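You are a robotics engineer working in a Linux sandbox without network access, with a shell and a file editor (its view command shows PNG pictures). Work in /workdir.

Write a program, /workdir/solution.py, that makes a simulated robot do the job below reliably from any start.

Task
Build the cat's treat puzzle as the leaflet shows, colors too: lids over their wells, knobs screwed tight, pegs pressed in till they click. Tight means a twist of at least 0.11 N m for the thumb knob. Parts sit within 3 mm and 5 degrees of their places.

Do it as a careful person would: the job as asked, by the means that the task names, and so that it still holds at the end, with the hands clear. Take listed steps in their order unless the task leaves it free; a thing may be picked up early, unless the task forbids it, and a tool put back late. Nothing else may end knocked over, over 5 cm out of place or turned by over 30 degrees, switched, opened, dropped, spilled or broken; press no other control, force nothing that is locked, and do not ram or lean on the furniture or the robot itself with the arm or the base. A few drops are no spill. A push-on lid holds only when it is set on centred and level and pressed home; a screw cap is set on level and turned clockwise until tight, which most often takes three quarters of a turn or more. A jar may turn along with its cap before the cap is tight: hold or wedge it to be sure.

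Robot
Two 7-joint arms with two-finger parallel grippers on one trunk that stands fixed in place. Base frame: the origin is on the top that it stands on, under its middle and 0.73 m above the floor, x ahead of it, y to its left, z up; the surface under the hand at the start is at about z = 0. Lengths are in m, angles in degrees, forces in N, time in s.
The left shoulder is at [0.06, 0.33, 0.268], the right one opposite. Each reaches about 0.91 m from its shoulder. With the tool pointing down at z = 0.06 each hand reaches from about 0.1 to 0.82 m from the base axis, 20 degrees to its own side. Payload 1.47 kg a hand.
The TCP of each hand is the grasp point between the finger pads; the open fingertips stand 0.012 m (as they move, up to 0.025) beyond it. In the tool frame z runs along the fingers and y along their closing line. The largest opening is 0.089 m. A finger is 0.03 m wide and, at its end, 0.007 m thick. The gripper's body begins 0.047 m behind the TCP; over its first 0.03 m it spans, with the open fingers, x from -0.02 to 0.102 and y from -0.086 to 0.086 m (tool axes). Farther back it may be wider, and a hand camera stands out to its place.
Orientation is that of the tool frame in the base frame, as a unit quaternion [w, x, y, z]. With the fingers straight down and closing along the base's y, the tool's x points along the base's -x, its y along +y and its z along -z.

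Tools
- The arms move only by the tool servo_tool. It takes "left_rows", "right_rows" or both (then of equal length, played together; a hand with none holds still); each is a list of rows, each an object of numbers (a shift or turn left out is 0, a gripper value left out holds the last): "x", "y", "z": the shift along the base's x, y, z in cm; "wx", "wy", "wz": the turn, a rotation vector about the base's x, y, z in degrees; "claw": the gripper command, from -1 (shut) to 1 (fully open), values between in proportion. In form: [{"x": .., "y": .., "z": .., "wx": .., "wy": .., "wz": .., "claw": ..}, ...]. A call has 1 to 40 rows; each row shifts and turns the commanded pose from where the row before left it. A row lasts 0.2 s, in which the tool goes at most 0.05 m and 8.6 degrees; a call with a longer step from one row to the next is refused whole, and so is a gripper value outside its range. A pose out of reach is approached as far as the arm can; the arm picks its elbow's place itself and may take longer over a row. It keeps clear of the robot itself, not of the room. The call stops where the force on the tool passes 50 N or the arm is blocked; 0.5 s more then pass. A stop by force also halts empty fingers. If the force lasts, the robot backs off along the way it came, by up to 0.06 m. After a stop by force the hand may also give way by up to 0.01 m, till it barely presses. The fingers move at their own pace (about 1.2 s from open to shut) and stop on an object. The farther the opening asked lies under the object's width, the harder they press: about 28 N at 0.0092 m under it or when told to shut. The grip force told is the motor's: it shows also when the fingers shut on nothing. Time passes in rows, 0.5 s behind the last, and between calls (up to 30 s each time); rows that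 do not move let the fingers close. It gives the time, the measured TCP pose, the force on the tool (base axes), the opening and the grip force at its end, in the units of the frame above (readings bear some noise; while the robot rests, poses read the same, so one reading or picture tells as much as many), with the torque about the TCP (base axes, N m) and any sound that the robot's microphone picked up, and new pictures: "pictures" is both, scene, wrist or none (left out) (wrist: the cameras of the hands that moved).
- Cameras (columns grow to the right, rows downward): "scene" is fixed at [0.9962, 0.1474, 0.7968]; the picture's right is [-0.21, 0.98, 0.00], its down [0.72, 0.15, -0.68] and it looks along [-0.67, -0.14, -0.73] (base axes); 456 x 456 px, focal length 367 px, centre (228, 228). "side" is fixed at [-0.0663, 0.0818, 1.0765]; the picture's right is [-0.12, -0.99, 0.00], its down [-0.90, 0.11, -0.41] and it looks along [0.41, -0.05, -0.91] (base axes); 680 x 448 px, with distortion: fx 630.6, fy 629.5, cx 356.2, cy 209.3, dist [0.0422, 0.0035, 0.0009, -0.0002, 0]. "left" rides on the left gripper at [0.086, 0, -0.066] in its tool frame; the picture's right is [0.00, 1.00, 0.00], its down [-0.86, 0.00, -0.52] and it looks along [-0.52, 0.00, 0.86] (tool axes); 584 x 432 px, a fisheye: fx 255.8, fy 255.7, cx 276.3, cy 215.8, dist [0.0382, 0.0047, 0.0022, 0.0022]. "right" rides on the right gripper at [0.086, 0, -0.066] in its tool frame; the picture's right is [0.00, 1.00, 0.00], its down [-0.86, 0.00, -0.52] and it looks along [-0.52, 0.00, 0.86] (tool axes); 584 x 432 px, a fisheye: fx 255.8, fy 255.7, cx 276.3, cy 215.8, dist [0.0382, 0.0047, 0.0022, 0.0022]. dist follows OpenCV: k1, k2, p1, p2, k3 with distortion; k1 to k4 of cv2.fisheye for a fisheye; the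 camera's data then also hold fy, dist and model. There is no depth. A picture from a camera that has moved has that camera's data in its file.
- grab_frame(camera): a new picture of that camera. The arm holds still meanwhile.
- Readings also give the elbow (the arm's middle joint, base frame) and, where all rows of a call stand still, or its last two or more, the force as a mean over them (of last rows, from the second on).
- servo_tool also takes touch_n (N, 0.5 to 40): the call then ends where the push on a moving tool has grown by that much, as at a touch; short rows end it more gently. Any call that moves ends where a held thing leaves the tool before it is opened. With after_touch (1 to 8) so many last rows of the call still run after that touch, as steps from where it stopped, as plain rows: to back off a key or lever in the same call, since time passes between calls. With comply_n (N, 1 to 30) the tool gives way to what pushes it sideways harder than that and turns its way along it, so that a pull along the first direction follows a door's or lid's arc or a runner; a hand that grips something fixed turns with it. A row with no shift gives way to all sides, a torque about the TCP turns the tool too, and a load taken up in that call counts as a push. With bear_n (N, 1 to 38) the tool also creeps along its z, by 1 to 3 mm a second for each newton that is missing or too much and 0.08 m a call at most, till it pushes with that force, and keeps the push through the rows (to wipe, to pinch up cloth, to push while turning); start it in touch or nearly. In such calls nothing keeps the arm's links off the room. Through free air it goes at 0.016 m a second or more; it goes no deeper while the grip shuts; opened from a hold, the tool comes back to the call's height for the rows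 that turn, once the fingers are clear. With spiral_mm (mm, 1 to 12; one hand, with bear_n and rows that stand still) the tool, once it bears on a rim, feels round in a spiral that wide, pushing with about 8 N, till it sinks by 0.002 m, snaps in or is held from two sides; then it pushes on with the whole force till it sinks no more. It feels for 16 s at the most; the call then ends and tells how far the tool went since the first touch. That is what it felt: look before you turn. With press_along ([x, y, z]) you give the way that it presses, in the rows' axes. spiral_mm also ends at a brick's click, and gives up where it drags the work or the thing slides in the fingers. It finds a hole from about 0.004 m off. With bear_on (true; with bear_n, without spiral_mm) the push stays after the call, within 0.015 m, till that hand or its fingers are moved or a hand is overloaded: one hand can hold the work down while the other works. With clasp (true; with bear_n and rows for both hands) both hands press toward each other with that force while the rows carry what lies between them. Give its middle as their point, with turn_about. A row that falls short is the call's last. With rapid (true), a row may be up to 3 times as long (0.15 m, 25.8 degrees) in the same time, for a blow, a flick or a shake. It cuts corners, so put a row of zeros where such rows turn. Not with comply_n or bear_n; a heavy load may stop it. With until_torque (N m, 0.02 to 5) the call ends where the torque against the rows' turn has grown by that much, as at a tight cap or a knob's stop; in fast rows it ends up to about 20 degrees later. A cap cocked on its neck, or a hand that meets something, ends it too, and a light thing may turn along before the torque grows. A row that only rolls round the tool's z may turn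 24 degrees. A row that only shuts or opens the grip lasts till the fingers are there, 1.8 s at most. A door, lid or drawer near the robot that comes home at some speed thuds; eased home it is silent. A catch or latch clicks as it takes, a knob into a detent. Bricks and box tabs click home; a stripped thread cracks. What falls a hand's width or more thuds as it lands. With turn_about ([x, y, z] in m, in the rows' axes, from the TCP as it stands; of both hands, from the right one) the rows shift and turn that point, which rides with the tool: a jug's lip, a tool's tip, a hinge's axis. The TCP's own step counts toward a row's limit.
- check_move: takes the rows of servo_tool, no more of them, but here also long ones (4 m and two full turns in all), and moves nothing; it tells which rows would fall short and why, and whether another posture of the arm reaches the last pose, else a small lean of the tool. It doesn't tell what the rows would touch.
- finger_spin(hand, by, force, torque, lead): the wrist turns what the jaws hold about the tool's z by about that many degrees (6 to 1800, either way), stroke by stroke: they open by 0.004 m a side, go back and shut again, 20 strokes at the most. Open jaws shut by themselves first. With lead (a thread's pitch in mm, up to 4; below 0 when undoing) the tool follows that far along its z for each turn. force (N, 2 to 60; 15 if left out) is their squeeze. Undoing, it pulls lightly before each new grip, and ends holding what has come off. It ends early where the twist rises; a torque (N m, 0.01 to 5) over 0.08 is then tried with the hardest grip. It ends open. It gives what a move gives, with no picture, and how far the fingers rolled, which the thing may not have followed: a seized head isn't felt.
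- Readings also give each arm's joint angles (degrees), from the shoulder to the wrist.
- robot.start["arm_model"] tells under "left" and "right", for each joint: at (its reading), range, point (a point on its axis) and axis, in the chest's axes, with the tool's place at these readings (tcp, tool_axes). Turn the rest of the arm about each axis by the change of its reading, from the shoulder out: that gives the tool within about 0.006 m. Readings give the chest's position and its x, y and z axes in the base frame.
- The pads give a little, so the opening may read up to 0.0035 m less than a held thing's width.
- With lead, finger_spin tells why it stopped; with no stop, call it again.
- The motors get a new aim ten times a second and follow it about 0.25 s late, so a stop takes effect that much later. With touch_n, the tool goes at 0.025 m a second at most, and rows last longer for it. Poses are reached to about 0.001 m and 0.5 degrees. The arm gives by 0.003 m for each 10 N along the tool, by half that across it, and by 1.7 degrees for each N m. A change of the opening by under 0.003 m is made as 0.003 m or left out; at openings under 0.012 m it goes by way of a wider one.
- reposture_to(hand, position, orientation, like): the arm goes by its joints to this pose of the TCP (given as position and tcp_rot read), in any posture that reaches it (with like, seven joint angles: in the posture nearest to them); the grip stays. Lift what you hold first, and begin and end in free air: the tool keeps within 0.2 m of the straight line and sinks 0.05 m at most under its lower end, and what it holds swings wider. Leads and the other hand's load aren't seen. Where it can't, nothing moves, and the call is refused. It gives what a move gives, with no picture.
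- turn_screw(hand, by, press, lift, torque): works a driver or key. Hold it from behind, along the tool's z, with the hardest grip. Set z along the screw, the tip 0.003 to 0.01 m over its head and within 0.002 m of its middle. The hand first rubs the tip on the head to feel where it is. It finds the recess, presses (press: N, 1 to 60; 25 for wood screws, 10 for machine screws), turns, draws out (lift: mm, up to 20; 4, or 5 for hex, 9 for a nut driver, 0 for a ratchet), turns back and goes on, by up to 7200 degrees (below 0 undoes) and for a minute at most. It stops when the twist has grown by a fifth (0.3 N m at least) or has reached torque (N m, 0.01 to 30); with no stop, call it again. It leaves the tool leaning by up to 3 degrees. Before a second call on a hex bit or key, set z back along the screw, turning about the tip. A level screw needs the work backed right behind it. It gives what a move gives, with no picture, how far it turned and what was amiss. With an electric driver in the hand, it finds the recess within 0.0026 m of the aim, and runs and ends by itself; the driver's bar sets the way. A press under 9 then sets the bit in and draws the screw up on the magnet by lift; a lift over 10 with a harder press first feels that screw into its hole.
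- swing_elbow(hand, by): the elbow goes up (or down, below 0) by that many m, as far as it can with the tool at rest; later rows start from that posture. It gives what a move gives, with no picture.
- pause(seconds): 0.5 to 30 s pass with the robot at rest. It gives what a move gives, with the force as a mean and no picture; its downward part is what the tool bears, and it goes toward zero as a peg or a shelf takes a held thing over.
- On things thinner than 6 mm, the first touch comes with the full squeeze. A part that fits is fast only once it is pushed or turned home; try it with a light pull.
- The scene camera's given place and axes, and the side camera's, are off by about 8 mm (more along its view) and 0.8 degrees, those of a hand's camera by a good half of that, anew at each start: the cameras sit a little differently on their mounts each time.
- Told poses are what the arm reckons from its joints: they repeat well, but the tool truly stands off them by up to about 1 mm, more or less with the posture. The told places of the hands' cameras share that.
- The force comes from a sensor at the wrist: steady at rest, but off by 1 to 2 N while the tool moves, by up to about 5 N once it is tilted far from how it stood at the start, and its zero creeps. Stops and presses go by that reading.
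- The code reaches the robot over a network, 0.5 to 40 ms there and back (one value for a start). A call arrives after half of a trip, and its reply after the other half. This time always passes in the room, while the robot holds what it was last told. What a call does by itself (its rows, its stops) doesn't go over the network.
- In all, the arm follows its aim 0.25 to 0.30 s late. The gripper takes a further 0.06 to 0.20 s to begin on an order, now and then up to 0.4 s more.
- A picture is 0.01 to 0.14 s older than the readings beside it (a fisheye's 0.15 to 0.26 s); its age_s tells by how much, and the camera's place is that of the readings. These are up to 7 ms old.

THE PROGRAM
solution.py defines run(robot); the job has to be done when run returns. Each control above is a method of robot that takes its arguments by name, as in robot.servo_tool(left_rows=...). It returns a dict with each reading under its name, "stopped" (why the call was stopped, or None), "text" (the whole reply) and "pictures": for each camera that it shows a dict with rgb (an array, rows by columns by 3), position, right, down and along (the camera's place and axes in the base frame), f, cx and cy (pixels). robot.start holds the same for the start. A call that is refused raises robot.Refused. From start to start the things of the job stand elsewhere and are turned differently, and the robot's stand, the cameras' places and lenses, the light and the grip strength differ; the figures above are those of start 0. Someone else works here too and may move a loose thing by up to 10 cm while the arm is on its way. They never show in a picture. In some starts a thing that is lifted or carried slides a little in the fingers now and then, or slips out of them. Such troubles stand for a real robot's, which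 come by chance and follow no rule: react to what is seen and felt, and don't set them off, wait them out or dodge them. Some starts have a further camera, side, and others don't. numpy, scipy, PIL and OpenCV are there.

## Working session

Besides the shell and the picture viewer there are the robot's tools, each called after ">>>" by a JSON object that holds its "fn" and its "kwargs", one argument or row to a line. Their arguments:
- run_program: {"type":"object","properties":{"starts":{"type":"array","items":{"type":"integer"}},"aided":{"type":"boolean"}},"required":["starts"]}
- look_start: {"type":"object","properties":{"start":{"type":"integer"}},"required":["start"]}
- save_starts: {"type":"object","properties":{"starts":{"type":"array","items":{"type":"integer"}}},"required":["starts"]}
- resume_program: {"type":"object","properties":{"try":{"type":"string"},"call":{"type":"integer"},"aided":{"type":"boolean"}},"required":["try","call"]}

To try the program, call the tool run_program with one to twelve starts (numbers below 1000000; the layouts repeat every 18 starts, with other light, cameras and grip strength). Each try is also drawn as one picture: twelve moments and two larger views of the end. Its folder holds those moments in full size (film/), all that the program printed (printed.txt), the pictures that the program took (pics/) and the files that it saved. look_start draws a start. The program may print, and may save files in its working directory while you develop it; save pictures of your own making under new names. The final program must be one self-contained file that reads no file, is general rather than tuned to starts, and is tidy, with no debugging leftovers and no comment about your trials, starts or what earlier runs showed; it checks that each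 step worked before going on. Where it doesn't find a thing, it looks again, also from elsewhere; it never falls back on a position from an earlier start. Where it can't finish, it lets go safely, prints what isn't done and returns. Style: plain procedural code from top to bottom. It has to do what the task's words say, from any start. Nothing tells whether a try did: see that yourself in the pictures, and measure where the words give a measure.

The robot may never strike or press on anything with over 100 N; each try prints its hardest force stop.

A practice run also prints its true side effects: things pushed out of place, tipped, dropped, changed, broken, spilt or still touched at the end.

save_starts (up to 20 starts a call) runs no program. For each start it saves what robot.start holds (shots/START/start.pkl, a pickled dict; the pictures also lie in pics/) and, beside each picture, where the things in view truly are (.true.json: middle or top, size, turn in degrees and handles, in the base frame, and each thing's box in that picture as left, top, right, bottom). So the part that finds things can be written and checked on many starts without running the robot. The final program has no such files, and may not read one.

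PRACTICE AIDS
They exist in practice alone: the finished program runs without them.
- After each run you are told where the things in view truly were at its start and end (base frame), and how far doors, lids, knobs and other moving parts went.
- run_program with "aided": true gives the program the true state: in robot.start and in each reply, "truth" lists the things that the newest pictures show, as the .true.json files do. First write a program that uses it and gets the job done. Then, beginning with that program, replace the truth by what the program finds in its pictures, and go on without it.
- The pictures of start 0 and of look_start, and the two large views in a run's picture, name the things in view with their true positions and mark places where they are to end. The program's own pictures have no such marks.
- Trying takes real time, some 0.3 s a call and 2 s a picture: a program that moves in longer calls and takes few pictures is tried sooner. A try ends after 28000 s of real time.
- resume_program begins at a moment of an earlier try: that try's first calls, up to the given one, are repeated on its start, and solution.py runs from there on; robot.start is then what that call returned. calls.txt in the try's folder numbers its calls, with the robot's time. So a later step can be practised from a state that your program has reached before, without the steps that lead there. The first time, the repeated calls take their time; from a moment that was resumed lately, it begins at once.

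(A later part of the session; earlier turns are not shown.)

```bash
cd /workdir/w && ./mk.sh dev_log.py && wc -l src/*.py /workdir/solution.py && cat ev.sh dr.sh lg.sh mk.sh && ls /workdir
```

```text
   214 src/00_head.py
    94 src/05_kinds.py
   161 src/10_arm.py
   209 src/20_cam.py
   272 src/30_scene.py
   244 src/40_parts.py
   192 src/45_find.py
    59 src/50_leaflet.py
   399 src/60_grasp.py
   354 src/70_build.py
  2367 /workdir/solution.py
  4565 total
#!/bin/bash
# notable events
for r in "$@"; do echo "== $r"; grep -n -E "VERDICT|SUPPRESSED|TIGHT|NO WAY|LAID|FORCED|DOUBT |> build|> put_down|> make_room|> push_lid|out of reach|> search|FORGET|DOUBTED|SHORT|False|< pick None|< line_up None|find_base_again|spiral|heard: [^s]|left the tool|passed its limit|blocked|Traceback|Error" ../runs/$r/log.txt | sed -E "s/stops so far: [0-9]+, the hardest at [0-9]+ N( \/ )?//; s/ +/ /g; s/, 'press_along': \[0, 0, -1\]//; s/\* servo_tool//; s/cpu[0-9.]+//" | awk '/> build/{b=$0;next}{if(b)print substr(b,1,60);b="";print "   " substr($0,1,150)}'; done
#!/bin/bash
# drops and what was found after
for r in "$@"; do echo "== $r"; grep -n -E "> build|< build False|FORCED|FOUND|DOUBT <|SUPPRESSED|TIGHT|NO WAY|LAID|< close_on False|< lift False|sits_right False|press_home False|screw_tight False|VERDICT|blocked|passed its" ../runs/$r/log.txt | awk -F: '$1>60' | sed -E "s/ +/ /g; s/: [0-9]+ [0-9.]+ /: /; s/cpu[0-9.]+//; s/([0-9]\.[0-9]{3})[0-9]/\1/g; s/doubt //" | awk '/> build/{b=$0;next}{if(b)print substr(b,1,40);b="";print "   " substr($0,1,110)}'; done
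#!/bin/bash
# lg.sh run from to
sed -n "$2,$3p" ../runs/$1/log.txt | grep -v -E '\{\} .*w [0-9.]+ stops so far: [0-9]+, the hardest at [0-9]+ N$' | sed -E 's/stops so far: [0-9]+, the hardest at [0-9]+ N( \/ )?//; s/ +/ /g' | cut -c1-${4:-230}
#!/bin/bash
cd /workdir/w; cat src/*.py $@ > ../solution.py; python3 -m py_compile ../solution.py; rm -rf ../__pycache__
pics
runs
shots
solution.py
start0
w
```

```bash
cd /workdir/w && cat src/00_head.py src/05_kinds.py src/10_arm.py
```

```text
"""Builds the cat's treat puzzle in the order of its leaflet.

The hand cameras are calibrated on the holes of the puzzle base. Each part is then found by its
colour, measured by fitting its shape to two pictures, gripped where the hand is clear, measured
again between the fingers, set in by touch and checked. Pegs lie on their sides, so one hand picks
them up and passes them head first to the other, which presses them in.

Lengths are in m and angles in degrees. A pose is a pair (position, rotation matrix).
"""
import contextlib
import functools
import itertools

import cv2
import numpy as np
from scipy.optimize import least_squares
from scipy.spatial.transform import Rotation

HANDS = ("left", "right")
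OTHER = {"left": "right", "right": "left"}
SIDE = {"left": 1.0, "right": -1.0}
UP = np.array([0.0, 0.0, 1.0])
DOWN = np.diag([-1.0, 1.0, -1.0])
FULL_OPENING = 0.0888
PAD_HALF = 0.015
CAMERA_IN_TOOL = np.array([0.086, 0.0, -0.066])
CAMERA_TURN = Rotation.from_euler("ZX", [90, -31.2], degrees=True).as_matrix()
CAMERA_AXIS = CAMERA_TURN[:, 2]

# The puzzle base, about the middle of its top: x away from the robot, y to the left.
BASE_THICKNESS = 0.025
STUD_HEIGHT = 0.024
THREAD_START = 0.020
KNOB_SEAT = 0.013
WELL_DEPTH = 0.014
CLICK_TRAVEL = 0.005
SOCKETS = [(0.068, 0.112), (0.068, 0.032)]
PEG_HOLES = [(0.072, -0.040), (0.072, -0.120), (0.040, -0.080), (0.005, -0.120)]
LID_WELLS = [(0.002, 0.082), (0.002, -0.015)]
STUDS = [(0.002, 0.122), (0.002, 0.025)]
CUP_WELLS = [(-0.062, 0.100), (-0.062, 0.020), (-0.062, -0.060)]
BASE = (np.array([0.100, 0.150]),
        [(xy, 0.0103, "square") for xy in SOCKETS] + [(xy, 0.0062, "round") for xy in PEG_HOLES]
        + [(xy, 0.0158, "round") for xy in LID_WELLS] + [(xy, 0.0216, "round") for xy in CUP_WELLS])

# The project board and what belongs to it, about the middle of its mat.
MAT_HALF = np.array([0.185, 0.400])
MAT_THICKNESS = 0.009
RACK = (np.array([0.020, 0.0925]), [((0.0, y), 0.0066, "round") for y in (-0.0675, -0.0225, 0.0225, 0.0675)])
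RACK_TOP = np.array([0.115, -0.2825, 0.017])
STAND_HALF = np.array([0.020, 0.065])
STAND_TOP = np.array([0.115, 0.265, 0.017])
LEAFLET_FOOT = np.array([0.2, 0.0, -0.008])
LEAFLET_LEAN = 29.6
LEAFLET_HALF = 0.213
GEAR = [((-0.17, 0.70, 0), (0.17, 0.25, 0.08)), ((0.10, 0.85, 0), (0.15, 0.30, 0.25)),
        ((-0.08, -0.62, 0), (0.11, 0.14, 0.05))]
TALLEST_LOOSE = 0.105
PLAN_MIDDLE = np.array([0.0, -0.10, 0.045])
PLAN_SCALE = 0.348

LEAST_SCORE = 0.3
GOOD_SCORE = 0.45
LEAST_EDGES = 25
LEAST_ROOM = 0.0015
ROUTE_ROOM = 0.018
SHOULDER_ROOM = 0.27
FLOOR_CREDIT = 0.004
STAND_OFF = 0.06
HOVER = 0.012
TOUCH = 4
ARM_GIVE = 0.00025
PUSH_STEP = 0.003
SEATING_FORCE = 10
CLICK_FORCE = 41
KNOB_TORQUE = 0.16
KNOB_LEAD = 0.00125
ATTEMPTS = 8
LEVEL_SLACK = (0.02, 0.02, 0.0004, 0.3, 0.3, 30)

state = {}


# ---------------------------------------------------------------- geometry

def unit(v):
    return v / (np.linalg.norm(v, axis=-1, keepdims=True) + 1e-12)


def turn(*degrees):
    """The rotation matrix of a rotation vector."""
    return cv2.Rodrigues(np.radians(np.array(degrees, float).ravel()))[0]


def turn_between(first, second):
    """The rotation vector that takes one orientation to another."""
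    return np.degrees(Rotation.from_matrix(second @ first.T).as_rotvec())


def turn_apart(first, second):
    """The angle by which two poses differ."""
    return np.degrees(np.arccos(np.clip((np.sum(first[1] * second[1]) - 1) / 2, -1, 1)))


def close_to(first, second, shift, rotation):
    return np.linalg.norm(first[0] - second[0]) < shift and turn_apart(first, second) < rotation


def heading(v):
    return np.degrees(np.arctan2(v[1], v[0]))


def angle_between(first, second):
    return np.degrees(np.arccos(np.clip(unit(first) @ unit(second), -1, 1)))


def turn_onto(first, second):
    """The least rotation that takes one direction onto another."""
    return turn(angle_between(first, second) * unit(np.cross(first, second)))


def wrapped(angle, period=360.0):
    return (angle + period / 2) % period - period / 2


def pointing(yaw, pitch=0.0):
    """Fingers down, turned by yaw; a positive pitch lowers the camera's side of the hand."""
    return turn(0, 0, yaw) @ turn(0, -pitch, 0) @ DOWN


def plumbed(tool):
    """The tool's pose with its lean taken out."""
    return tool[0], turn_onto(tool[1][:, 2], -UP) @ tool[1]


def yaw_of(tool):
    return heading(-plumbed(tool)[1][:, 0])


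def placed(pose, points):
    return np.asarray(points) @ pose[1].T + pose[0]


def chained(outer, inner):
    return placed(outer, inner[0]), outer[1] @ inner[1]


def inverse(pose):
    return -pose[1].T @ pose[0], pose[1].T


def shifted(pose, by):
    return pose[0] + by, pose[1]


def swivelled(pose, pivot, yaw):
    """The pose turned about a plumb line through the pivot."""
    return pivot + turn(0, 0, yaw) @ (pose[0] - pivot), turn(0, 0, yaw) @ pose[1]


def nudged(pose, change):
    """The pose shifted by change[:3] and turned about its own origin by change[3:] (radians)."""
    return pose[0] + change[:3], cv2.Rodrigues(np.array(change[3:6], float))[0] @ pose[1]


def ring(radius, z=0.0, count=36, centre=(0.0, 0.0)):
    t = np.arange(count) * 2 * np.pi / count
    return np.c_[centre[0] + radius * np.cos(t), centre[1] + radius * np.sin(t), np.full(count, z)]


def box_points(low, high, spacing):
    """Points on the faces of a box."""
    axes = [np.linspace(min(a, b), max(a, b), 2 + int(abs(b - a) / spacing)) for a, b in zip(low, high)]
    grid = np.stack(np.meshgrid(*axes, indexing="ij"), -1)
    outer = np.ones(grid.shape[:3], bool)
    outer[1:-1, 1:-1, 1:-1] = False
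    return grid[outer]


def middle_of_points(points):
    return (points.min(0) + points.max(0)) / 2


def lathe(*profile):
    """Points of a round body about z, from pairs of radius and height."""
    return np.vstack([ring(radius, z) for radius, z in profile])


def rod(radius, start, end, z):
    """Points of a round bar along x."""
    return lathe((radius, start), (radius, end))[:, [2, 0, 1]] + [0, 0, z]


def fingertip(opening):
    """How far the fingertips stand beyond the TCP."""
    return 0.025 - 0.0547 + np.sqrt(0.0547 ** 2 - ((opening - 0.018) / 2) ** 2)


def hand_boxes(opening):
    """The gripper as boxes (low corner, high corner) in the tool frame; the fingers come first."""
    tip, inner, outer = fingertip(opening), opening / 2, 0.053 + 0.39 * opening
    middle = (inner + 0.02 + outer) / 2
    finger = [((-PAD_HALF, inner, tip - 0.045), (PAD_HALF, inner + 0.007, tip)),
              ((-0.008, inner + 0.007, tip - 0.045), (0.008, inner + 0.014, tip - 0.011)),
              ((-0.016, inner + 0.001, tip - 0.065), (0.016, inner + 0.020, tip - 0.037)),
              ((-0.009, inner + 0.020, -0.075), (0.009, middle, tip - 0.048)),
              ((-0.009, middle, -0.080), (0.009, outer, tip - 0.062))]
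    boxes = [(np.array(low) * [1, s, 1], np.array(high) * [1, s, 1]) for low, high in finger for s in (1, -1)]
    body = [((-0.027, -0.056, -0.100), (0.027, 0.056, -0.045)), ((-0.040, -0.053, -0.200), (0.040, 0.053, -0.100)),
            ((-0.060, -0.025, -0.122), (-0.030, 0.025, -0.080)), ((0.072, -0.017, -0.100), (0.110, 0.017, -0.050)),
            ((-0.050, -0.050, -0.295), (0.050, 0.050, -0.200))]
    return boxes + [(np.array(low), np.array(high)) for low, high in body]


# ---------------------------------------------------------------- the parts
# A part's frame has its origin under the part and z up as it is built in.
#   colours: one for each part of the kind        area: about what a camera sees of that colour
#   pieces:  convex, each with its colour (None: the part's own)
#   holes:   rims (middle, radius) round a dark inside
#   solids:  (middle, half sizes, round) for tests of clearance and sight
#   rests:   the ways it can lie, the usual one first, each with the yaws to try
#   turns:   the yaws that leave it the same      alike: turns of it that look nearly the same
#   holds:   grasps from above: (yaws, the point between the fingertips, width, cost)
#   waists:  where along it the fingers of a hand that passes it on may sit

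TENON = 0.012
LID_HOLE = 0.040
LID_FACE = np.vstack([ring(0.0209, 0.012, 48), ring(0.0129, 0.012, 48, (LID_HOLE, 0))])
FORK_FLOOR = 0.085
FORK_DEPTH = 0.015
AXLE_HEIGHT = 0.050
AXLE_RADIUS = 0.004
COLLAR_RADIUS = 0.008
GLOSSY = ("red", "yellow", "wood")
UPRIGHT, ON_SIDE, ON_HEAD = np.eye(3), turn(90, 0, 0), turn(180, 0, 0)
ALL_ROUND, HALF_ROUND = range(0, 360, 15), range(0, 180, 15)
LEANING = [(turn(50, 0, 0), ALL_ROUND), (turn(0, 50, 0), ALL_ROUND)]


def peg_kind(length, colour, waists):
    head = [(0.002 + 0.007 * np.cos(a), length - 0.007 + 0.007 * np.sin(a)) for a in np.radians([0, 22, 45, 68, 90])]
    return {"colours": [colour] * 2, "area": 0.018 * (length - TENON), "height": length, "width": 0.018,
            "pieces": [(None, lathe((0.009, TENON), *head)),
                       ("wood", lathe((0.005, 0), (0.006, 0.0015), (0.006, TENON)))],
            "holes": [],
            "solids": [((0, 0, (length + TENON) / 2 - 0.001), (0.009, 0.009, (length - TENON) / 2 - 0.001), True),
                       ((0, 0, length / 2), (0.006, 0.006, length / 2), True)],
            "rests": [(ON_SIDE, ALL_ROUND), (UPRIGHT, [0]), LEANING[0]], "turns": ALL_ROUND, "alike": [],
            "holds": [(ALL_ROUND, (0, 0, length - 0.020), 0.018, 0)], "waists": waists}


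KINDS = {
    "lid": {
        "colours": ["teal"] * 2, "area": 0.0024, "height": 0.012, "width": 0.042,
        "pieces": [(None, np.vstack([LID_FACE, LID_FACE * [1, 1, 0]])), (None, LID_FACE)],
        "holes": [((LID_HOLE, 0, 0.012), 0.0048)],
        "solids": [((share * LID_HOLE, 0, 0.006), (0.021 - share * 0.008,) * 2 + (0.006,), True)
                   for share in np.linspace(0, 1, 4)],
        "rests": [(UPRIGHT, ALL_ROUND), *LEANING], "turns": [0], "alike": [],
        "holds": [([0, 180], (0.004, 0, 0.002), 0.042, 0), ([0, 180], (-0.008, 0, 0.002), 0.042, 0.3),
                  ([90, 270], (0.016, 0, 0.002), 0.074, 0.2), ([20, 160, 200, 340], (-0.008, 0, 0.002), 0.042, 0.9)],
        "waists": []},
    "knob": {
        "colours": ["white"] * 2, "area": 0.0008, "height": 0.020, "width": 0.028,
        "pieces": [(None, lathe((0.014, 0), (0.014, 0.018), (0.0134, 0.020)))],
        "holes": [((0, 0, 0), 0.0044)],
        "solids": [((0, 0, 0.010), (0.014, 0.014, 0.010), True)],
        "rests": [(UPRIGHT, [0]), (ON_SIDE, ALL_ROUND)], "turns": ALL_ROUND, "alike": [ON_HEAD],
        "holds": [(ALL_ROUND, (0, 0, 0.005), 0.028, 0)], "waists": []},
    "cup": {
        "colours": ["red", "yellow", "blue"], "area": 0.0019, "height": 0.038, "width": 0.042,
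        "pieces": [(None, lathe((0.0209, 0), (0.0209, 0.036))), (None, lathe((0.0222, 0.0375), (0.0222, 0.0378)))],
        "holes": [((0, 0, 0.0378), 0.0171)],
        "solids": [((0, 0, 0.019), (0.021, 0.021, 0.019), True)],
        "rests": [(UPRIGHT, [0]), (ON_SIDE, ALL_ROUND)], "turns": ALL_ROUND, "alike": [ON_HEAD],
        "holds": [(ALL_ROUND, (0, 0, 0.023), 0.042, 0)], "waists": [0.004]},
    "short peg": peg_kind(0.050, "orange", [0.012, 0.008]),
    "tall peg": peg_kind(0.067, "green", [0.028, 0.020, 0.012]),
    "post": {
        "colours": ["brown"] * 2, "area": 0.0015, "height": 0.100, "width": 0.020,
        "pieces": [(None, box_points((-0.01, -0.01, 0), (0.01, 0.01, FORK_FLOOR), 1))]
        + [(None, box_points((-0.01, s * 0.0053, FORK_FLOOR), (0.01, s * 0.01, 0.100), 1)) for s in (1, -1)],
        "holes": [],
        "solids": [((0, 0, FORK_FLOOR / 2), (0.01, 0.01, FORK_FLOOR / 2), False)]
        + [((0, s * 0.0077, 0.0925), (0.01, 0.0023, 0.0075), False) for s in (1, -1)],
        "rests": [(UPRIGHT, HALF_ROUND), (ON_SIDE, ALL_ROUND), (turn(0, 90, 0), ALL_ROUND), *LEANING],
        "turns": [0, 180], "alike": [turn(0, 0, 90)],
        "holds": [([0, 90, 180, 270], (0, 0, 0.066), 0.020, 0)], "waists": [0.045, 0.030]},
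    "drum": {
        "colours": ["white"], "area": 0.0025, "height": 0.0705, "width": 0.042,
        "pieces": [(None, lathe((0.0208, 0.062), (0.0208, 0.0705))), ("purple", lathe((0.0198, 0), (0.0198, 0.062)))]
        + [("wood", rod(AXLE_RADIUS, s * 0.0286, s * 0.053, AXLE_HEIGHT)) for s in (1, -1)]
        + [("wood", rod(COLLAR_RADIUS, s * 0.020, s * 0.0286, AXLE_HEIGHT)) for s in (1, -1)],
        "holes": [((0, 0, 0.0705), 0.0054)],
        "solids": [((0, 0, 0.031), (0.020, 0.020, 0.031), True), ((0, 0, 0.0662), (0.021, 0.021, 0.0043), True),
                   ((0, 0, AXLE_HEIGHT), (0.053, 0.003, 0.003), False)],
        "rests": [(UPRIGHT, HALF_ROUND), (ON_SIDE, ALL_ROUND)], "turns": [0, 180],
        "alike": [turn(0, 0, yaw) for yaw in range(20, 180, 20)],
        "holds": [([0, 180], (0, 0, 0.046), 0.042, 0), ([20, 160, 200, 340], (0, 0, 0.046), 0.042, 0.2)],
        "waists": [0.022]},
}
for shape in KINDS.values():
    shape["outline"] = np.vstack([points[::1 + len(points) // 40] for _, points in shape["pieces"]])
    shape["body"] = [(colour, points) for colour, points in shape["pieces"] if colour != "wood"]
    shape["middle"] = middle_of_points(shape["outline"])
    shape["heart"] = middle_of_points(np.vstack([points for _, points in shape["body"]]))


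# ---------------------------------------------------------------- arms

def command(name, **arguments):
    """Calls a control of the robot, and keeps its readings and what it heard."""
    reply = getattr(state["robot"], name)(**arguments)
    if "left_position" in reply:
        state["reading"] = reply
    state["heard"] += "".join(line for line in reply["text"].splitlines() if line.startswith("heard"))
    return reply


def reading(hand, name):
    return np.array(state["reading"][f"{hand}_{name}"], float)


def tool_pose(hand):
    w, x, y, z = reading(hand, "tcp_rot")
    return reading(hand, "position"), Rotation.from_quat([x, y, z, w]).as_matrix()


def opening_of(hand):
    return float(reading(hand, "width"))


def claw_for(opening):
    return float(np.clip(2 * opening / FULL_OPENING - 1, -1, 1))


def arm_at(hand, joints):
    """The tool's pose, and a point and the axis of each joint, for these joint angles."""
    model = state["robot"].start["arm_model"][hand]
    frame, points, axes = state["chest"], [], []
    for point, axis, angle in zip(model["point"], model["axis"], np.asarray(joints) - model["at"]):
        point, axis = np.array(point), unit(np.array(axis))
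        points.append(placed(frame, point))
        axes.append(frame[1] @ axis)
        rotation = turn(axis * angle)
        frame = chained(frame, (point - rotation @ point, rotation))
    return chained(frame, (np.array(model["tcp"]), np.array(model["tool_axes"]).T)), np.array(points), np.array(axes)


def joint_room(hand, joints):
    """How far the tightest joint is from an end of its range, or the wrist from being stretched straight."""
    limits = np.array(state["robot"].start["arm_model"][hand]["range"])
    return float(min((joints - limits[:, 0]).min(), (limits[:, 1] - joints).min(), joints[5] - 8))


def joints_for(hand, pose, seed):
    """Joint angles near the seed that reach the pose, the last one wound into its range, or None."""
    joints = np.array(seed, float)
    for _ in range(40):
        tool, points, axes = arm_at(hand, joints)
        error = np.r_[pose[0] - tool[0], 0.25 * np.radians(turn_between(tool[1], pose[1]))]
        if np.linalg.norm(error) < 5e-4:
            joints[6] = wrapped(joints[6])
            return joints
        jacobian = np.c_[np.cross(axes, tool[0] - points), 0.25 * axes].T
        step = np.degrees(jacobian.T @ np.linalg.solve(jacobian @ jacobian.T + 2e-4 * np.eye(6), error))
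        joints += step * min(1.0, 25.0 / np.abs(step).max())
    return None


def easy_joints(hand, pose):
    """The posture with the elbow up that reaches the pose, or None."""
    shoulder = arm_at(hand, np.zeros(7))[1][0]
    wrist = placed(pose, [0, 0, -0.247])
    bearing = -SIDE[hand] * heading(wrist - shoulder)
    seed = np.array([bearing + 15, -10, -15, 130, 0, 60, 0.0])
    tool, _, axes = arm_at(hand, seed)
    x = tool[1].T @ pose[1][:, 0]
    seed[6] = np.sign(axes[6] @ tool[1][:, 2]) * heading(x)
    return joints_for(hand, pose, seed)


def as_row(shift, rotation):
    return dict(zip(("x", "y", "z", "wx", "wy", "wz"), map(float, np.r_[100 * shift, rotation])))


def rows_through(poses, step=0.03, swing=7.0, ease=True):
    """Rows along straight lines through the poses, slower at both ends of each line."""
    rows = []
    for start, end in zip(poses, poses[1:]):
        shift, rotation = end[0] - start[0], turn_between(start[1], end[1])
        count = int(np.ceil(max(np.linalg.norm(shift) / step, np.linalg.norm(rotation) / swing, 1e-6)))
        shares = np.r_[0.5, np.ones(count - 1), 0.5] if ease and count > 1 else np.ones(count)
        rows += [as_row(shift * share, rotation * share) for share in shares / shares.sum()]
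    return rows


def play(hand, rows, **options):
    """Runs any number of rows; tells why they stopped early, or None."""
    for first in range(0, len(rows), 40):
        stopped = command("servo_tool", **{f"{hand}_rows": rows[first:first + 40]}, **options)["stopped"]
        if stopped:
            return stopped
    return None


def move(hand, *poses, step=0.03, swing=7.0, opening=None, **options):
    rows = rows_through([tool_pose(hand), *poses], step, swing, ease="touch_n" not in options)
    if opening is not None:
        rows[0]["claw"] = claw_for(opening)
    return play(hand, rows, **options)


def settle(hand, pose):
    """Goes to a pose nearby and takes out what the arm misses it by."""
    for _ in range(3):
        if move(hand, pose, step=0.01, swing=4.0) or near(hand, pose, 0.0004, 0.4):
            break


def near(hand, pose, shift=0.004, rotation=2.0):
    return close_to(tool_pose(hand), pose, shift, rotation)


def backed(pose, distance):
    """The pose drawn back along the fingers."""
    return shifted(pose, -distance * pose[1][:, 2])


def set_opening(hand, opening):
    command("servo_tool", **{f"{hand}_rows": [{"claw": claw_for(opening)}]})


def push(hand, force):
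    """Presses straight down in steps, till the force is reached or something has clicked home, and eases off.

    Under such a load the arm gives way outward, so each step leans in, and takes out what is left of that.
    """
    start, rest = tool_pose(hand)[0], reading(hand, "contact_force")
    inward = unit((state["shoulder"][hand] - start) * [1, 1, 0])
    aim, load = start, np.zeros(3)
    while load[2] < (SEATING_FORCE if "snap" in state["heard"] else force) and start[2] - aim[2] < 0.05:
        step = (start - tool_pose(hand)[0] + ARM_GIVE * load) * [1, 1, 0] + PUSH_STEP * (0.4 * inward - UP)
        if play(hand, [as_row(step, np.zeros(3))]):
            return
        aim, load = aim + step, reading(hand, "contact_force") - rest
    play(hand, [as_row((tool_pose(hand)[0] - aim) / 3, np.zeros(3))] * 3)


def raise_elbow(hand):
    """Swings the elbow back up where the arm has let it sink, lest the posture drift to the joints' ends."""
    usual = easy_joints(hand, tool_pose(hand))
    sunk = 0.0 if usual is None else arm_at(hand, usual)[1][3, 2] - reading(hand, "elbow")[2]
    if sunk > 0.01:
        command("swing_elbow", hand=hand, by=float(sunk + 0.003))


def winding(hand, start, end):
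    """Poses from start to end that blend the hand's lean, and turn it the way round that its last joint allows."""
    goal = easy_joints(hand, end)
    if goal is None:
        return [end]
    tools = [arm_at(hand, joints)[0] for joints in np.linspace(reading(hand, "joint angles"), goal, 9)]
    yaws = np.unwrap([yaw_of(tool) for tool in tools], period=360)
    ends = [np.r_[pose[0], turn_between(plumbed(pose)[1], pose[1]), yaw] for pose, yaw in zip((start, end), yaws[::8])]
    between = np.linspace(*ends, 2 + int(abs(yaws[-1] - yaws[0]) / 60))[1:-1]
    return [(values[:3], turn(values[3:6]) @ pointing(values[6])) for values in between] + [end]
```

>>> {"fn": "run_program", "kwargs": {
  "starts": [8,11,13,15,26,4],
  "aided": true
}}

```text
start 8: the program ran to its end; ended at 1312 s after 604 calls; force stops 0; side effects: none; picture: runs/023_start8/film.png
truly, at the start (base frame, m): treat cup middle [0.26, 0.246, 0.028], turned 83.0 degrees; treat cup middle [0.301, 0.316, 0.028], turned -11.0 degrees; treat cup middle [0.207, 0.416, 0.028], turned -112.0 degrees; swivel lid middle [0.552, -0.194, 0.014], turned -1.0 degrees; swivel lid middle [0.387, -0.289, 0.015], turned 161.0 degrees; forked post middle [0.475, 0.35, 0.059], turned -90.0 degrees; forked post middle [0.475, 0.28, 0.059], turned -90.0 degrees; tipping drum middle [0.386, 0.331, 0.045], turned -70.0 degrees; tall peg middle [0.415, -0.139, 0.018], turned 91.0 degrees; short peg middle [0.347, -0.368, 0.013], turned -132.0 degrees; short peg middle [0.435, -0.212, 0.018], turned 167.0 degrees; tall peg middle [0.555, -0.229, 0.015], turned 52.0 degrees; thumb knob middle [0.196, -0.055, 0.019], turned -68.0 degrees; thumb knob middle [0.306, -0.321, 0.019], turned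 -76.0 degrees; puzzle base middle [0.365, 0.05, 0.033], turned -90.0 degrees; blue project board middle [0.36, 0.05, 0.013], turned -90.0 degrees
truly, at the end (base frame, m): treat cup middle [0.303, 0.15, 0.039], turned 36.0 degrees; treat cup middle [0.303, 0.07, 0.039], turned -103.0 degrees; treat cup middle [0.303, -0.01, 0.039], turned -125.0 degrees; swivel lid middle [0.367, 0.052, 0.04], turned -90.0 degrees; swivel lid middle [0.367, 0.148, 0.04], turned -90.0 degrees; forked post middle [0.433, 0.082, 0.07], turned -90.0 degrees; forked post middle [0.433, 0.162, 0.07], turned -90.0 degrees; tipping drum middle [0.433, 0.122, 0.096], turned -90.0 degrees; tall peg middle [0.437, 0.01, 0.056], turned -170.0 degrees; short peg middle [0.405, -0.03, 0.047], turned -117.0 degrees; short peg middle [0.437, -0.07, 0.047], turned -84.0 degrees; tall peg middle [0.592, -0.181, 0.009], turned 71.0 degrees; thumb knob middle [0.367, 0.172, 0.057], turned -23.0 degrees; thumb knob middle [0.367, 0.075, 0.057], turned -49.0 degrees; red shorts middle [0.304, -0.529, 0.034], its own corners (two of the hem, then the upper outer ends) [[0.258, -0.519, 0.001], [0.267, -0.648, 0.001], [0.371, -0.647, 0.005], [0.397, -0.499, 0.002]], the middle of its top edge [0.324, -0.605, 0.001], 18% lying open; address label middle [0.24, 0.56, 0.077], turned -90.0 degrees
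Not done: the green tall peg at [ 0.005 -0.12 ] on the base.

start 11: the program ran to its end; ended at 1366 s after 641 calls; force stops 0; side effects: none; picture: runs/023_start11/film.png
truly, at the start (base frame, m): treat cup middle [0.281, 0.288, 0.028], turned 134.0 degrees; treat cup middle [0.247, 0.4, 0.028], turned -85.0 degrees; treat cup middle [0.187, 0.291, 0.028], turned 163.0 degrees; swivel lid middle [0.4, -0.197, 0.015], turned 59.0 degrees; swivel lid middle [0.396, -0.314, 0.015], turned 113.0 degrees; forked post middle [0.475, 0.35, 0.059], turned -90.0 degrees; forked post middle [0.475, 0.28, 0.059], turned -90.0 degrees; tipping drum middle [0.441, 0.432, 0.045], turned -47.0 degrees; tall peg middle [0.497, -0.077, 0.018], turned 176.0 degrees; short peg middle [0.596, -0.248, 0.009], turned 44.0 degrees; short peg middle [0.481, -0.34, 0.018], turned -106.0 degrees; tall peg middle [0.572, -0.177, 0.012], turned 73.0 degrees; thumb knob middle [0.199, -0.21, 0.019], turned -103.0 degrees; thumb knob middle [0.282, -0.306, 0.019], turned 25.0 degrees; puzzle base middle [0.365, 0.05, 0.033], turned -90.0 degrees; blue project board middle [0.36, 0.05, 0.013], turned -90.0 degrees
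truly, at the end (base frame, m): treat cup middle [0.303, 0.15, 0.039], turned 110.0 degrees; treat cup middle [0.303, 0.07, 0.039], turned 127.0 degrees; treat cup middle [0.302, -0.01, 0.039], turned 173.0 degrees; swivel lid middle [0.367, 0.051, 0.04], turned -90.0 degrees; swivel lid middle [0.368, 0.149, 0.04], turned -90.0 degrees; forked post middle [0.433, 0.082, 0.07], turned -90.0 degrees; forked post middle [0.433, 0.162, 0.07], turned -90.0 degrees; tipping drum middle [0.433, 0.122, 0.096], turned -90.0 degrees; tall peg middle [0.437, 0.01, 0.056], turned -167.0 degrees; short peg middle [0.405, -0.03, 0.047], turned 164.0 degrees; short peg middle [0.437, -0.07, 0.047], turned -95.0 degrees; tall peg middle [0.37, -0.07, 0.056], turned 16.0 degrees; thumb knob middle [0.367, 0.075, 0.057], turned -141.0 degrees; thumb knob middle [0.367, 0.172, 0.057], turned 96.0 degrees; red shorts middle [0.303, -0.529, 0.034], its own corners (two of the hem, then the upper outer ends) [[0.258, -0.519, 0.001], [0.267, -0.648, 0.001], [0.371, -0.648, 0.005], [0.397, -0.499, 0.002]], the middle of its top edge [0.324, -0.605, 0.001], 18% lying open; address label middle [0.24, 0.56, 0.077], turned -90.0 degrees

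start 13: the program ran to its end; ended at 1485 s after 738 calls; force stops 1, the hardest at 50 N; side effects: none; picture: runs/023_start13/film.png
truly, at the start (base frame, m): treat cup middle [0.228, 0.074, 0.028], turned 175.0 degrees; treat cup middle [0.186, 0.244, 0.028], turned 21.0 degrees; treat cup middle [0.275, 0.327, 0.028], turned 83.0 degrees; swivel lid middle [0.341, -0.196, 0.015], turned -84.0 degrees; swivel lid middle [0.375, -0.289, 0.015], turned -90.0 degrees; forked post middle [0.475, 0.35, 0.059], turned -90.0 degrees; forked post middle [0.475, 0.28, 0.059], turned -90.0 degrees; tipping drum middle [0.357, 0.429, 0.045], turned 93.0 degrees; tall peg middle [0.486, 0.03, 0.018], turned -161.0 degrees; short peg middle [0.375, -0.362, 0.014], turned -33.0 degrees; short peg middle [0.534, -0.344, 0.018], turned -115.0 degrees; tall peg middle [0.426, -0.366, 0.009], turned 74.0 degrees; thumb knob middle [0.249, -0.213, 0.019], turned 6.0 degrees; thumb knob middle [0.26, -0.331, 0.019], turned 142.0 degrees; puzzle base middle [0.365, 0.05, 0.033], turned -90.0 degrees; blue project board middle [0.36, 0.05, 0.013], turned -90.0 degrees
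truly, at the end (base frame, m): treat cup middle [0.303, 0.15, 0.039], turned -154.0 degrees; treat cup middle [0.303, 0.069, 0.039], turned -32.0 degrees; treat cup middle [0.304, -0.011, 0.039], turned 93.0 degrees; swivel lid middle [0.368, 0.148, 0.04], turned -90.0 degrees; swivel lid middle [0.368, 0.051, 0.04], turned -90.0 degrees; forked post middle [0.434, 0.082, 0.07], turned -90.0 degrees; forked post middle [0.434, 0.162, 0.07], turned -90.0 degrees; tipping drum middle [0.434, 0.122, 0.096], turned 90.0 degrees; tall peg middle [0.437, 0.01, 0.056], turned 175.0 degrees; short peg middle [0.405, -0.03, 0.047], turned 156.0 degrees; short peg middle [0.437, -0.07, 0.047], turned -168.0 degrees; tall peg middle [0.37, -0.07, 0.056], turned -68.0 degrees; thumb knob middle [0.367, 0.172, 0.057], turned 3.0 degrees; thumb knob middle [0.367, 0.075, 0.057], turned 179.0 degrees; red shorts middle [0.304, -0.529, 0.033], its own corners (two of the hem, then the upper outer ends) [[0.258, -0.519, 0.001], [0.267, -0.648, 0.001], [0.371, -0.648, 0.005], [0.396, -0.501, 0.001]], the middle of its top edge [0.324, -0.605, 0.001], 18% lying open; address label middle [0.24, 0.56, 0.077], turned -90.0 degrees

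start 15: the program ran to its end; ended at 1535 s after 761 calls; force stops 0; side effects: none; picture: runs/023_start15/film.png
truly, at the start (base frame, m): treat cup middle [0.228, -0.049, 0.028], turned 100.0 degrees; treat cup middle [0.193, 0.266, 0.028], turned 94.0 degrees; treat cup middle [0.215, 0.059, 0.028], turned 130.0 degrees; swivel lid middle [0.41, -0.198, 0.015], turned 131.0 degrees; swivel lid middle [0.537, -0.35, 0.015], turned -55.0 degrees; forked post middle [0.475, 0.35, 0.059], turned -90.0 degrees; forked post middle [0.475, 0.28, 0.059], turned -90.0 degrees; tipping drum middle [0.335, 0.335, 0.045], turned 11.0 degrees; tall peg middle [0.517, -0.122, 0.018], turned 154.0 degrees; short peg middle [0.318, -0.382, 0.009], turned 74.0 degrees; short peg middle [0.511, -0.236, 0.018], turned 171.0 degrees; tall peg middle [0.557, -0.254, 0.015], turned -32.0 degrees; thumb knob middle [0.187, 0.134, 0.019], turned -161.0 degrees; thumb knob middle [0.236, -0.292, 0.019], turned 47.0 degrees; puzzle base middle [0.365, 0.05, 0.033], turned -90.0 degrees; blue project board middle [0.36, 0.05, 0.013], turned -90.0 degrees
truly, at the end (base frame, m): treat cup middle [0.304, 0.151, 0.039], turned 112.0 degrees; treat cup middle [0.304, 0.07, 0.039], turned 121.0 degrees; treat cup middle [0.304, -0.01, 0.039], turned 101.0 degrees; swivel lid middle [0.368, 0.149, 0.04], turned -90.0 degrees; swivel lid middle [0.368, 0.052, 0.04], turned -90.0 degrees; forked post middle [0.434, 0.082, 0.07], turned -90.0 degrees; forked post middle [0.434, 0.162, 0.07], turned -90.0 degrees; tipping drum middle [0.434, 0.122, 0.096], turned -90.0 degrees; tall peg middle [0.437, 0.01, 0.056], turned -104.0 degrees; short peg middle [0.437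, -0.07, 0.047], turned -30.0 degrees; short peg middle [0.405, -0.03, 0.047], turned -73.0 degrees; tall peg middle [0.37, -0.07, 0.056], turned -126.0 degrees; thumb knob middle [0.368, 0.172, 0.057], turned 169.0 degrees; thumb knob middle [0.368, 0.075, 0.057], turned 129.0 degrees; red shorts middle [0.303, -0.529, 0.034], its own corners (two of the hem, then the upper outer ends) [[0.258, -0.519, 0.001], [0.267, -0.648, 0.001], [0.371, -0.648, 0.005], [0.397, -0.499, 0.002]], the middle of its top edge [0.324, -0.605, 0.001], 18% lying open; address label middle [0.24, 0.56, 0.077], turned -90.0 degrees

start 26: the program ran to its end; ended at 1258 s after 636 calls; force stops 0; side effects: none; picture: runs/023_start26/film.png
truly, at the start (base frame, m): treat cup middle [0.26, 0.246, 0.028], turned 83.0 degrees; treat cup middle [0.301, 0.316, 0.028], turned -11.0 degrees; treat cup middle [0.207, 0.416, 0.028], turned -112.0 degrees; swivel lid middle [0.552, -0.194, 0.014], turned -1.0 degrees; swivel lid middle [0.387, -0.289, 0.015], turned 161.0 degrees; forked post middle [0.475, 0.35, 0.059], turned -90.0 degrees; forked post middle [0.475, 0.28, 0.059], turned -90.0 degrees; tipping drum middle [0.386, 0.331, 0.045], turned -70.0 degrees; tall peg middle [0.415, -0.14, 0.018], turned 91.0 degrees; short peg middle [0.346, -0.368, 0.013], turned -132.0 degrees; short peg middle [0.435, -0.212, 0.018], turned 167.0 degrees; tall peg middle [0.555, -0.229, 0.015], turned 52.0 degrees; thumb knob middle [0.196, -0.055, 0.019], turned -68.0 degrees; thumb knob middle [0.306, -0.321, 0.019], turned -76.0 degrees; puzzle base middle [0.365, 0.05, 0.033], turned -90.0 degrees; blue project board middle [0.36, 0.05, 0.013], turned -90.0 degrees
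truly, at the end (base frame, m): treat cup middle [0.302, 0.149, 0.039], turned 34.0 degrees; treat cup middle [0.304, 0.069, 0.039], turned -30.0 degrees; treat cup middle [0.303, -0.01, 0.039], turned -107.0 degrees; swivel lid middle [0.367, 0.05, 0.04], turned -90.0 degrees; swivel lid middle [0.366, 0.147, 0.04], turned -92.0 degrees; forked post middle [0.432, 0.081, 0.07], turned -90.0 degrees; forked post middle [0.433, 0.161, 0.07], turned -90.0 degrees; tipping drum middle [0.433, 0.121, 0.096], turned -90.0 degrees; tall peg middle [0.436, 0.01, 0.057], turned -163.0 degrees; short peg middle [0.405, -0.031, 0.047], turned -117.0 degrees; short peg middle [0.437, -0.071, 0.047], turned -142.0 degrees; tall peg middle [0.369, -0.071, 0.056], turned 118.0 degrees; thumb knob middle [0.367, 0.171, 0.057], turned -13.0 degrees; thumb knob middle [0.367, 0.074, 0.057], turned -44.0 degrees; red shorts middle [0.303, -0.529, 0.034], its own corners (two of the hem, then the upper outer ends) [[0.258, -0.519, 0.001], [0.267, -0.648, 0.001], [0.371, -0.648, 0.005], [0.397, -0.499, 0.002]], the middle of its top edge [0.324, -0.605, 0.001], 18% lying open; address label middle [0.24, 0.56, 0.077], turned -90.0 degrees

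start 4: the program ran to its end; ended at 1267 s after 607 calls; force stops 0; side effects: none; picture: runs/023_start4/film.png
truly, at the start (base frame, m): treat cup middle [0.218, 0.125, 0.028], turned -99.0 degrees; treat cup middle [0.203, 0.364, 0.028], turned -168.0 degrees; treat cup middle [0.297, 0.293, 0.028], turned 47.0 degrees; swivel lid middle [0.538, -0.354, 0.014], turned -132.0 degrees; swivel lid middle [0.395, -0.268, 0.015], turned -54.0 degrees; forked post middle [0.475, 0.35, 0.059], turned -90.0 degrees; forked post middle [0.475, 0.28, 0.059], turned -90.0 degrees; tipping drum middle [0.332, 0.377, 0.045], turned -173.0 degrees; tall peg middle [0.522, -0.047, 0.018], turned 171.0 degrees; short peg middle [0.528, -0.244, 0.018], turned 165.0 degrees; short peg middle [0.434, -0.341, 0.018], turned -30.0 degrees; tall peg middle [0.528, -0.205, 0.018], turned -71.0 degrees; thumb knob middle [0.194, -0.233, 0.019], turned 176.0 degrees; thumb knob middle [0.241, -0.322, 0.019], turned 135.0 degrees; puzzle base middle [0.365, 0.05, 0.033], turned -90.0 degrees; blue project board middle [0.36, 0.05, 0.013], turned -90.0 degrees
truly, at the end (base frame, m): treat cup middle [0.303, 0.15, 0.039], turned -136.0 degrees; treat cup middle [0.303, 0.069, 0.039], turned 52.0 degrees; treat cup middle [0.304, -0.011, 0.039], turned 56.0 degrees; swivel lid middle [0.367, 0.051, 0.04], turned -90.0 degrees; swivel lid middle [0.367, 0.148, 0.04], turned -90.0 degrees; forked post middle [0.433, 0.082, 0.07], turned -90.0 degrees; forked post middle [0.433, 0.162, 0.07], turned -90.0 degrees; tipping drum middle [0.434, 0.121, 0.096], turned 90.0 degrees; tall peg middle [0.437, 0.01, 0.056], turned -100.0 degrees; short peg middle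 [0.437, -0.07, 0.048], turned -174.0 degrees; short peg middle [0.405, -0.03, 0.048], turned -101.0 degrees; tall peg middle [0.37, -0.07, 0.056], turned -114.0 degrees; thumb knob middle [0.367, 0.075, 0.057], turned -172.0 degrees; thumb knob middle [0.367, 0.172, 0.057], turned -177.0 degrees; red shorts middle [0.303, -0.529, 0.034], its own corners (two of the hem, then the upper outer ends) [[0.258, -0.519, 0.001], [0.267, -0.648, 0.001], [0.371, -0.648, 0.005], [0.397, -0.499, 0.002]], the middle of its top edge [0.324, -0.605, 0.001], 18% lying open; address label middle [0.24, 0.56, 0.077], turned -90.0 degrees
```

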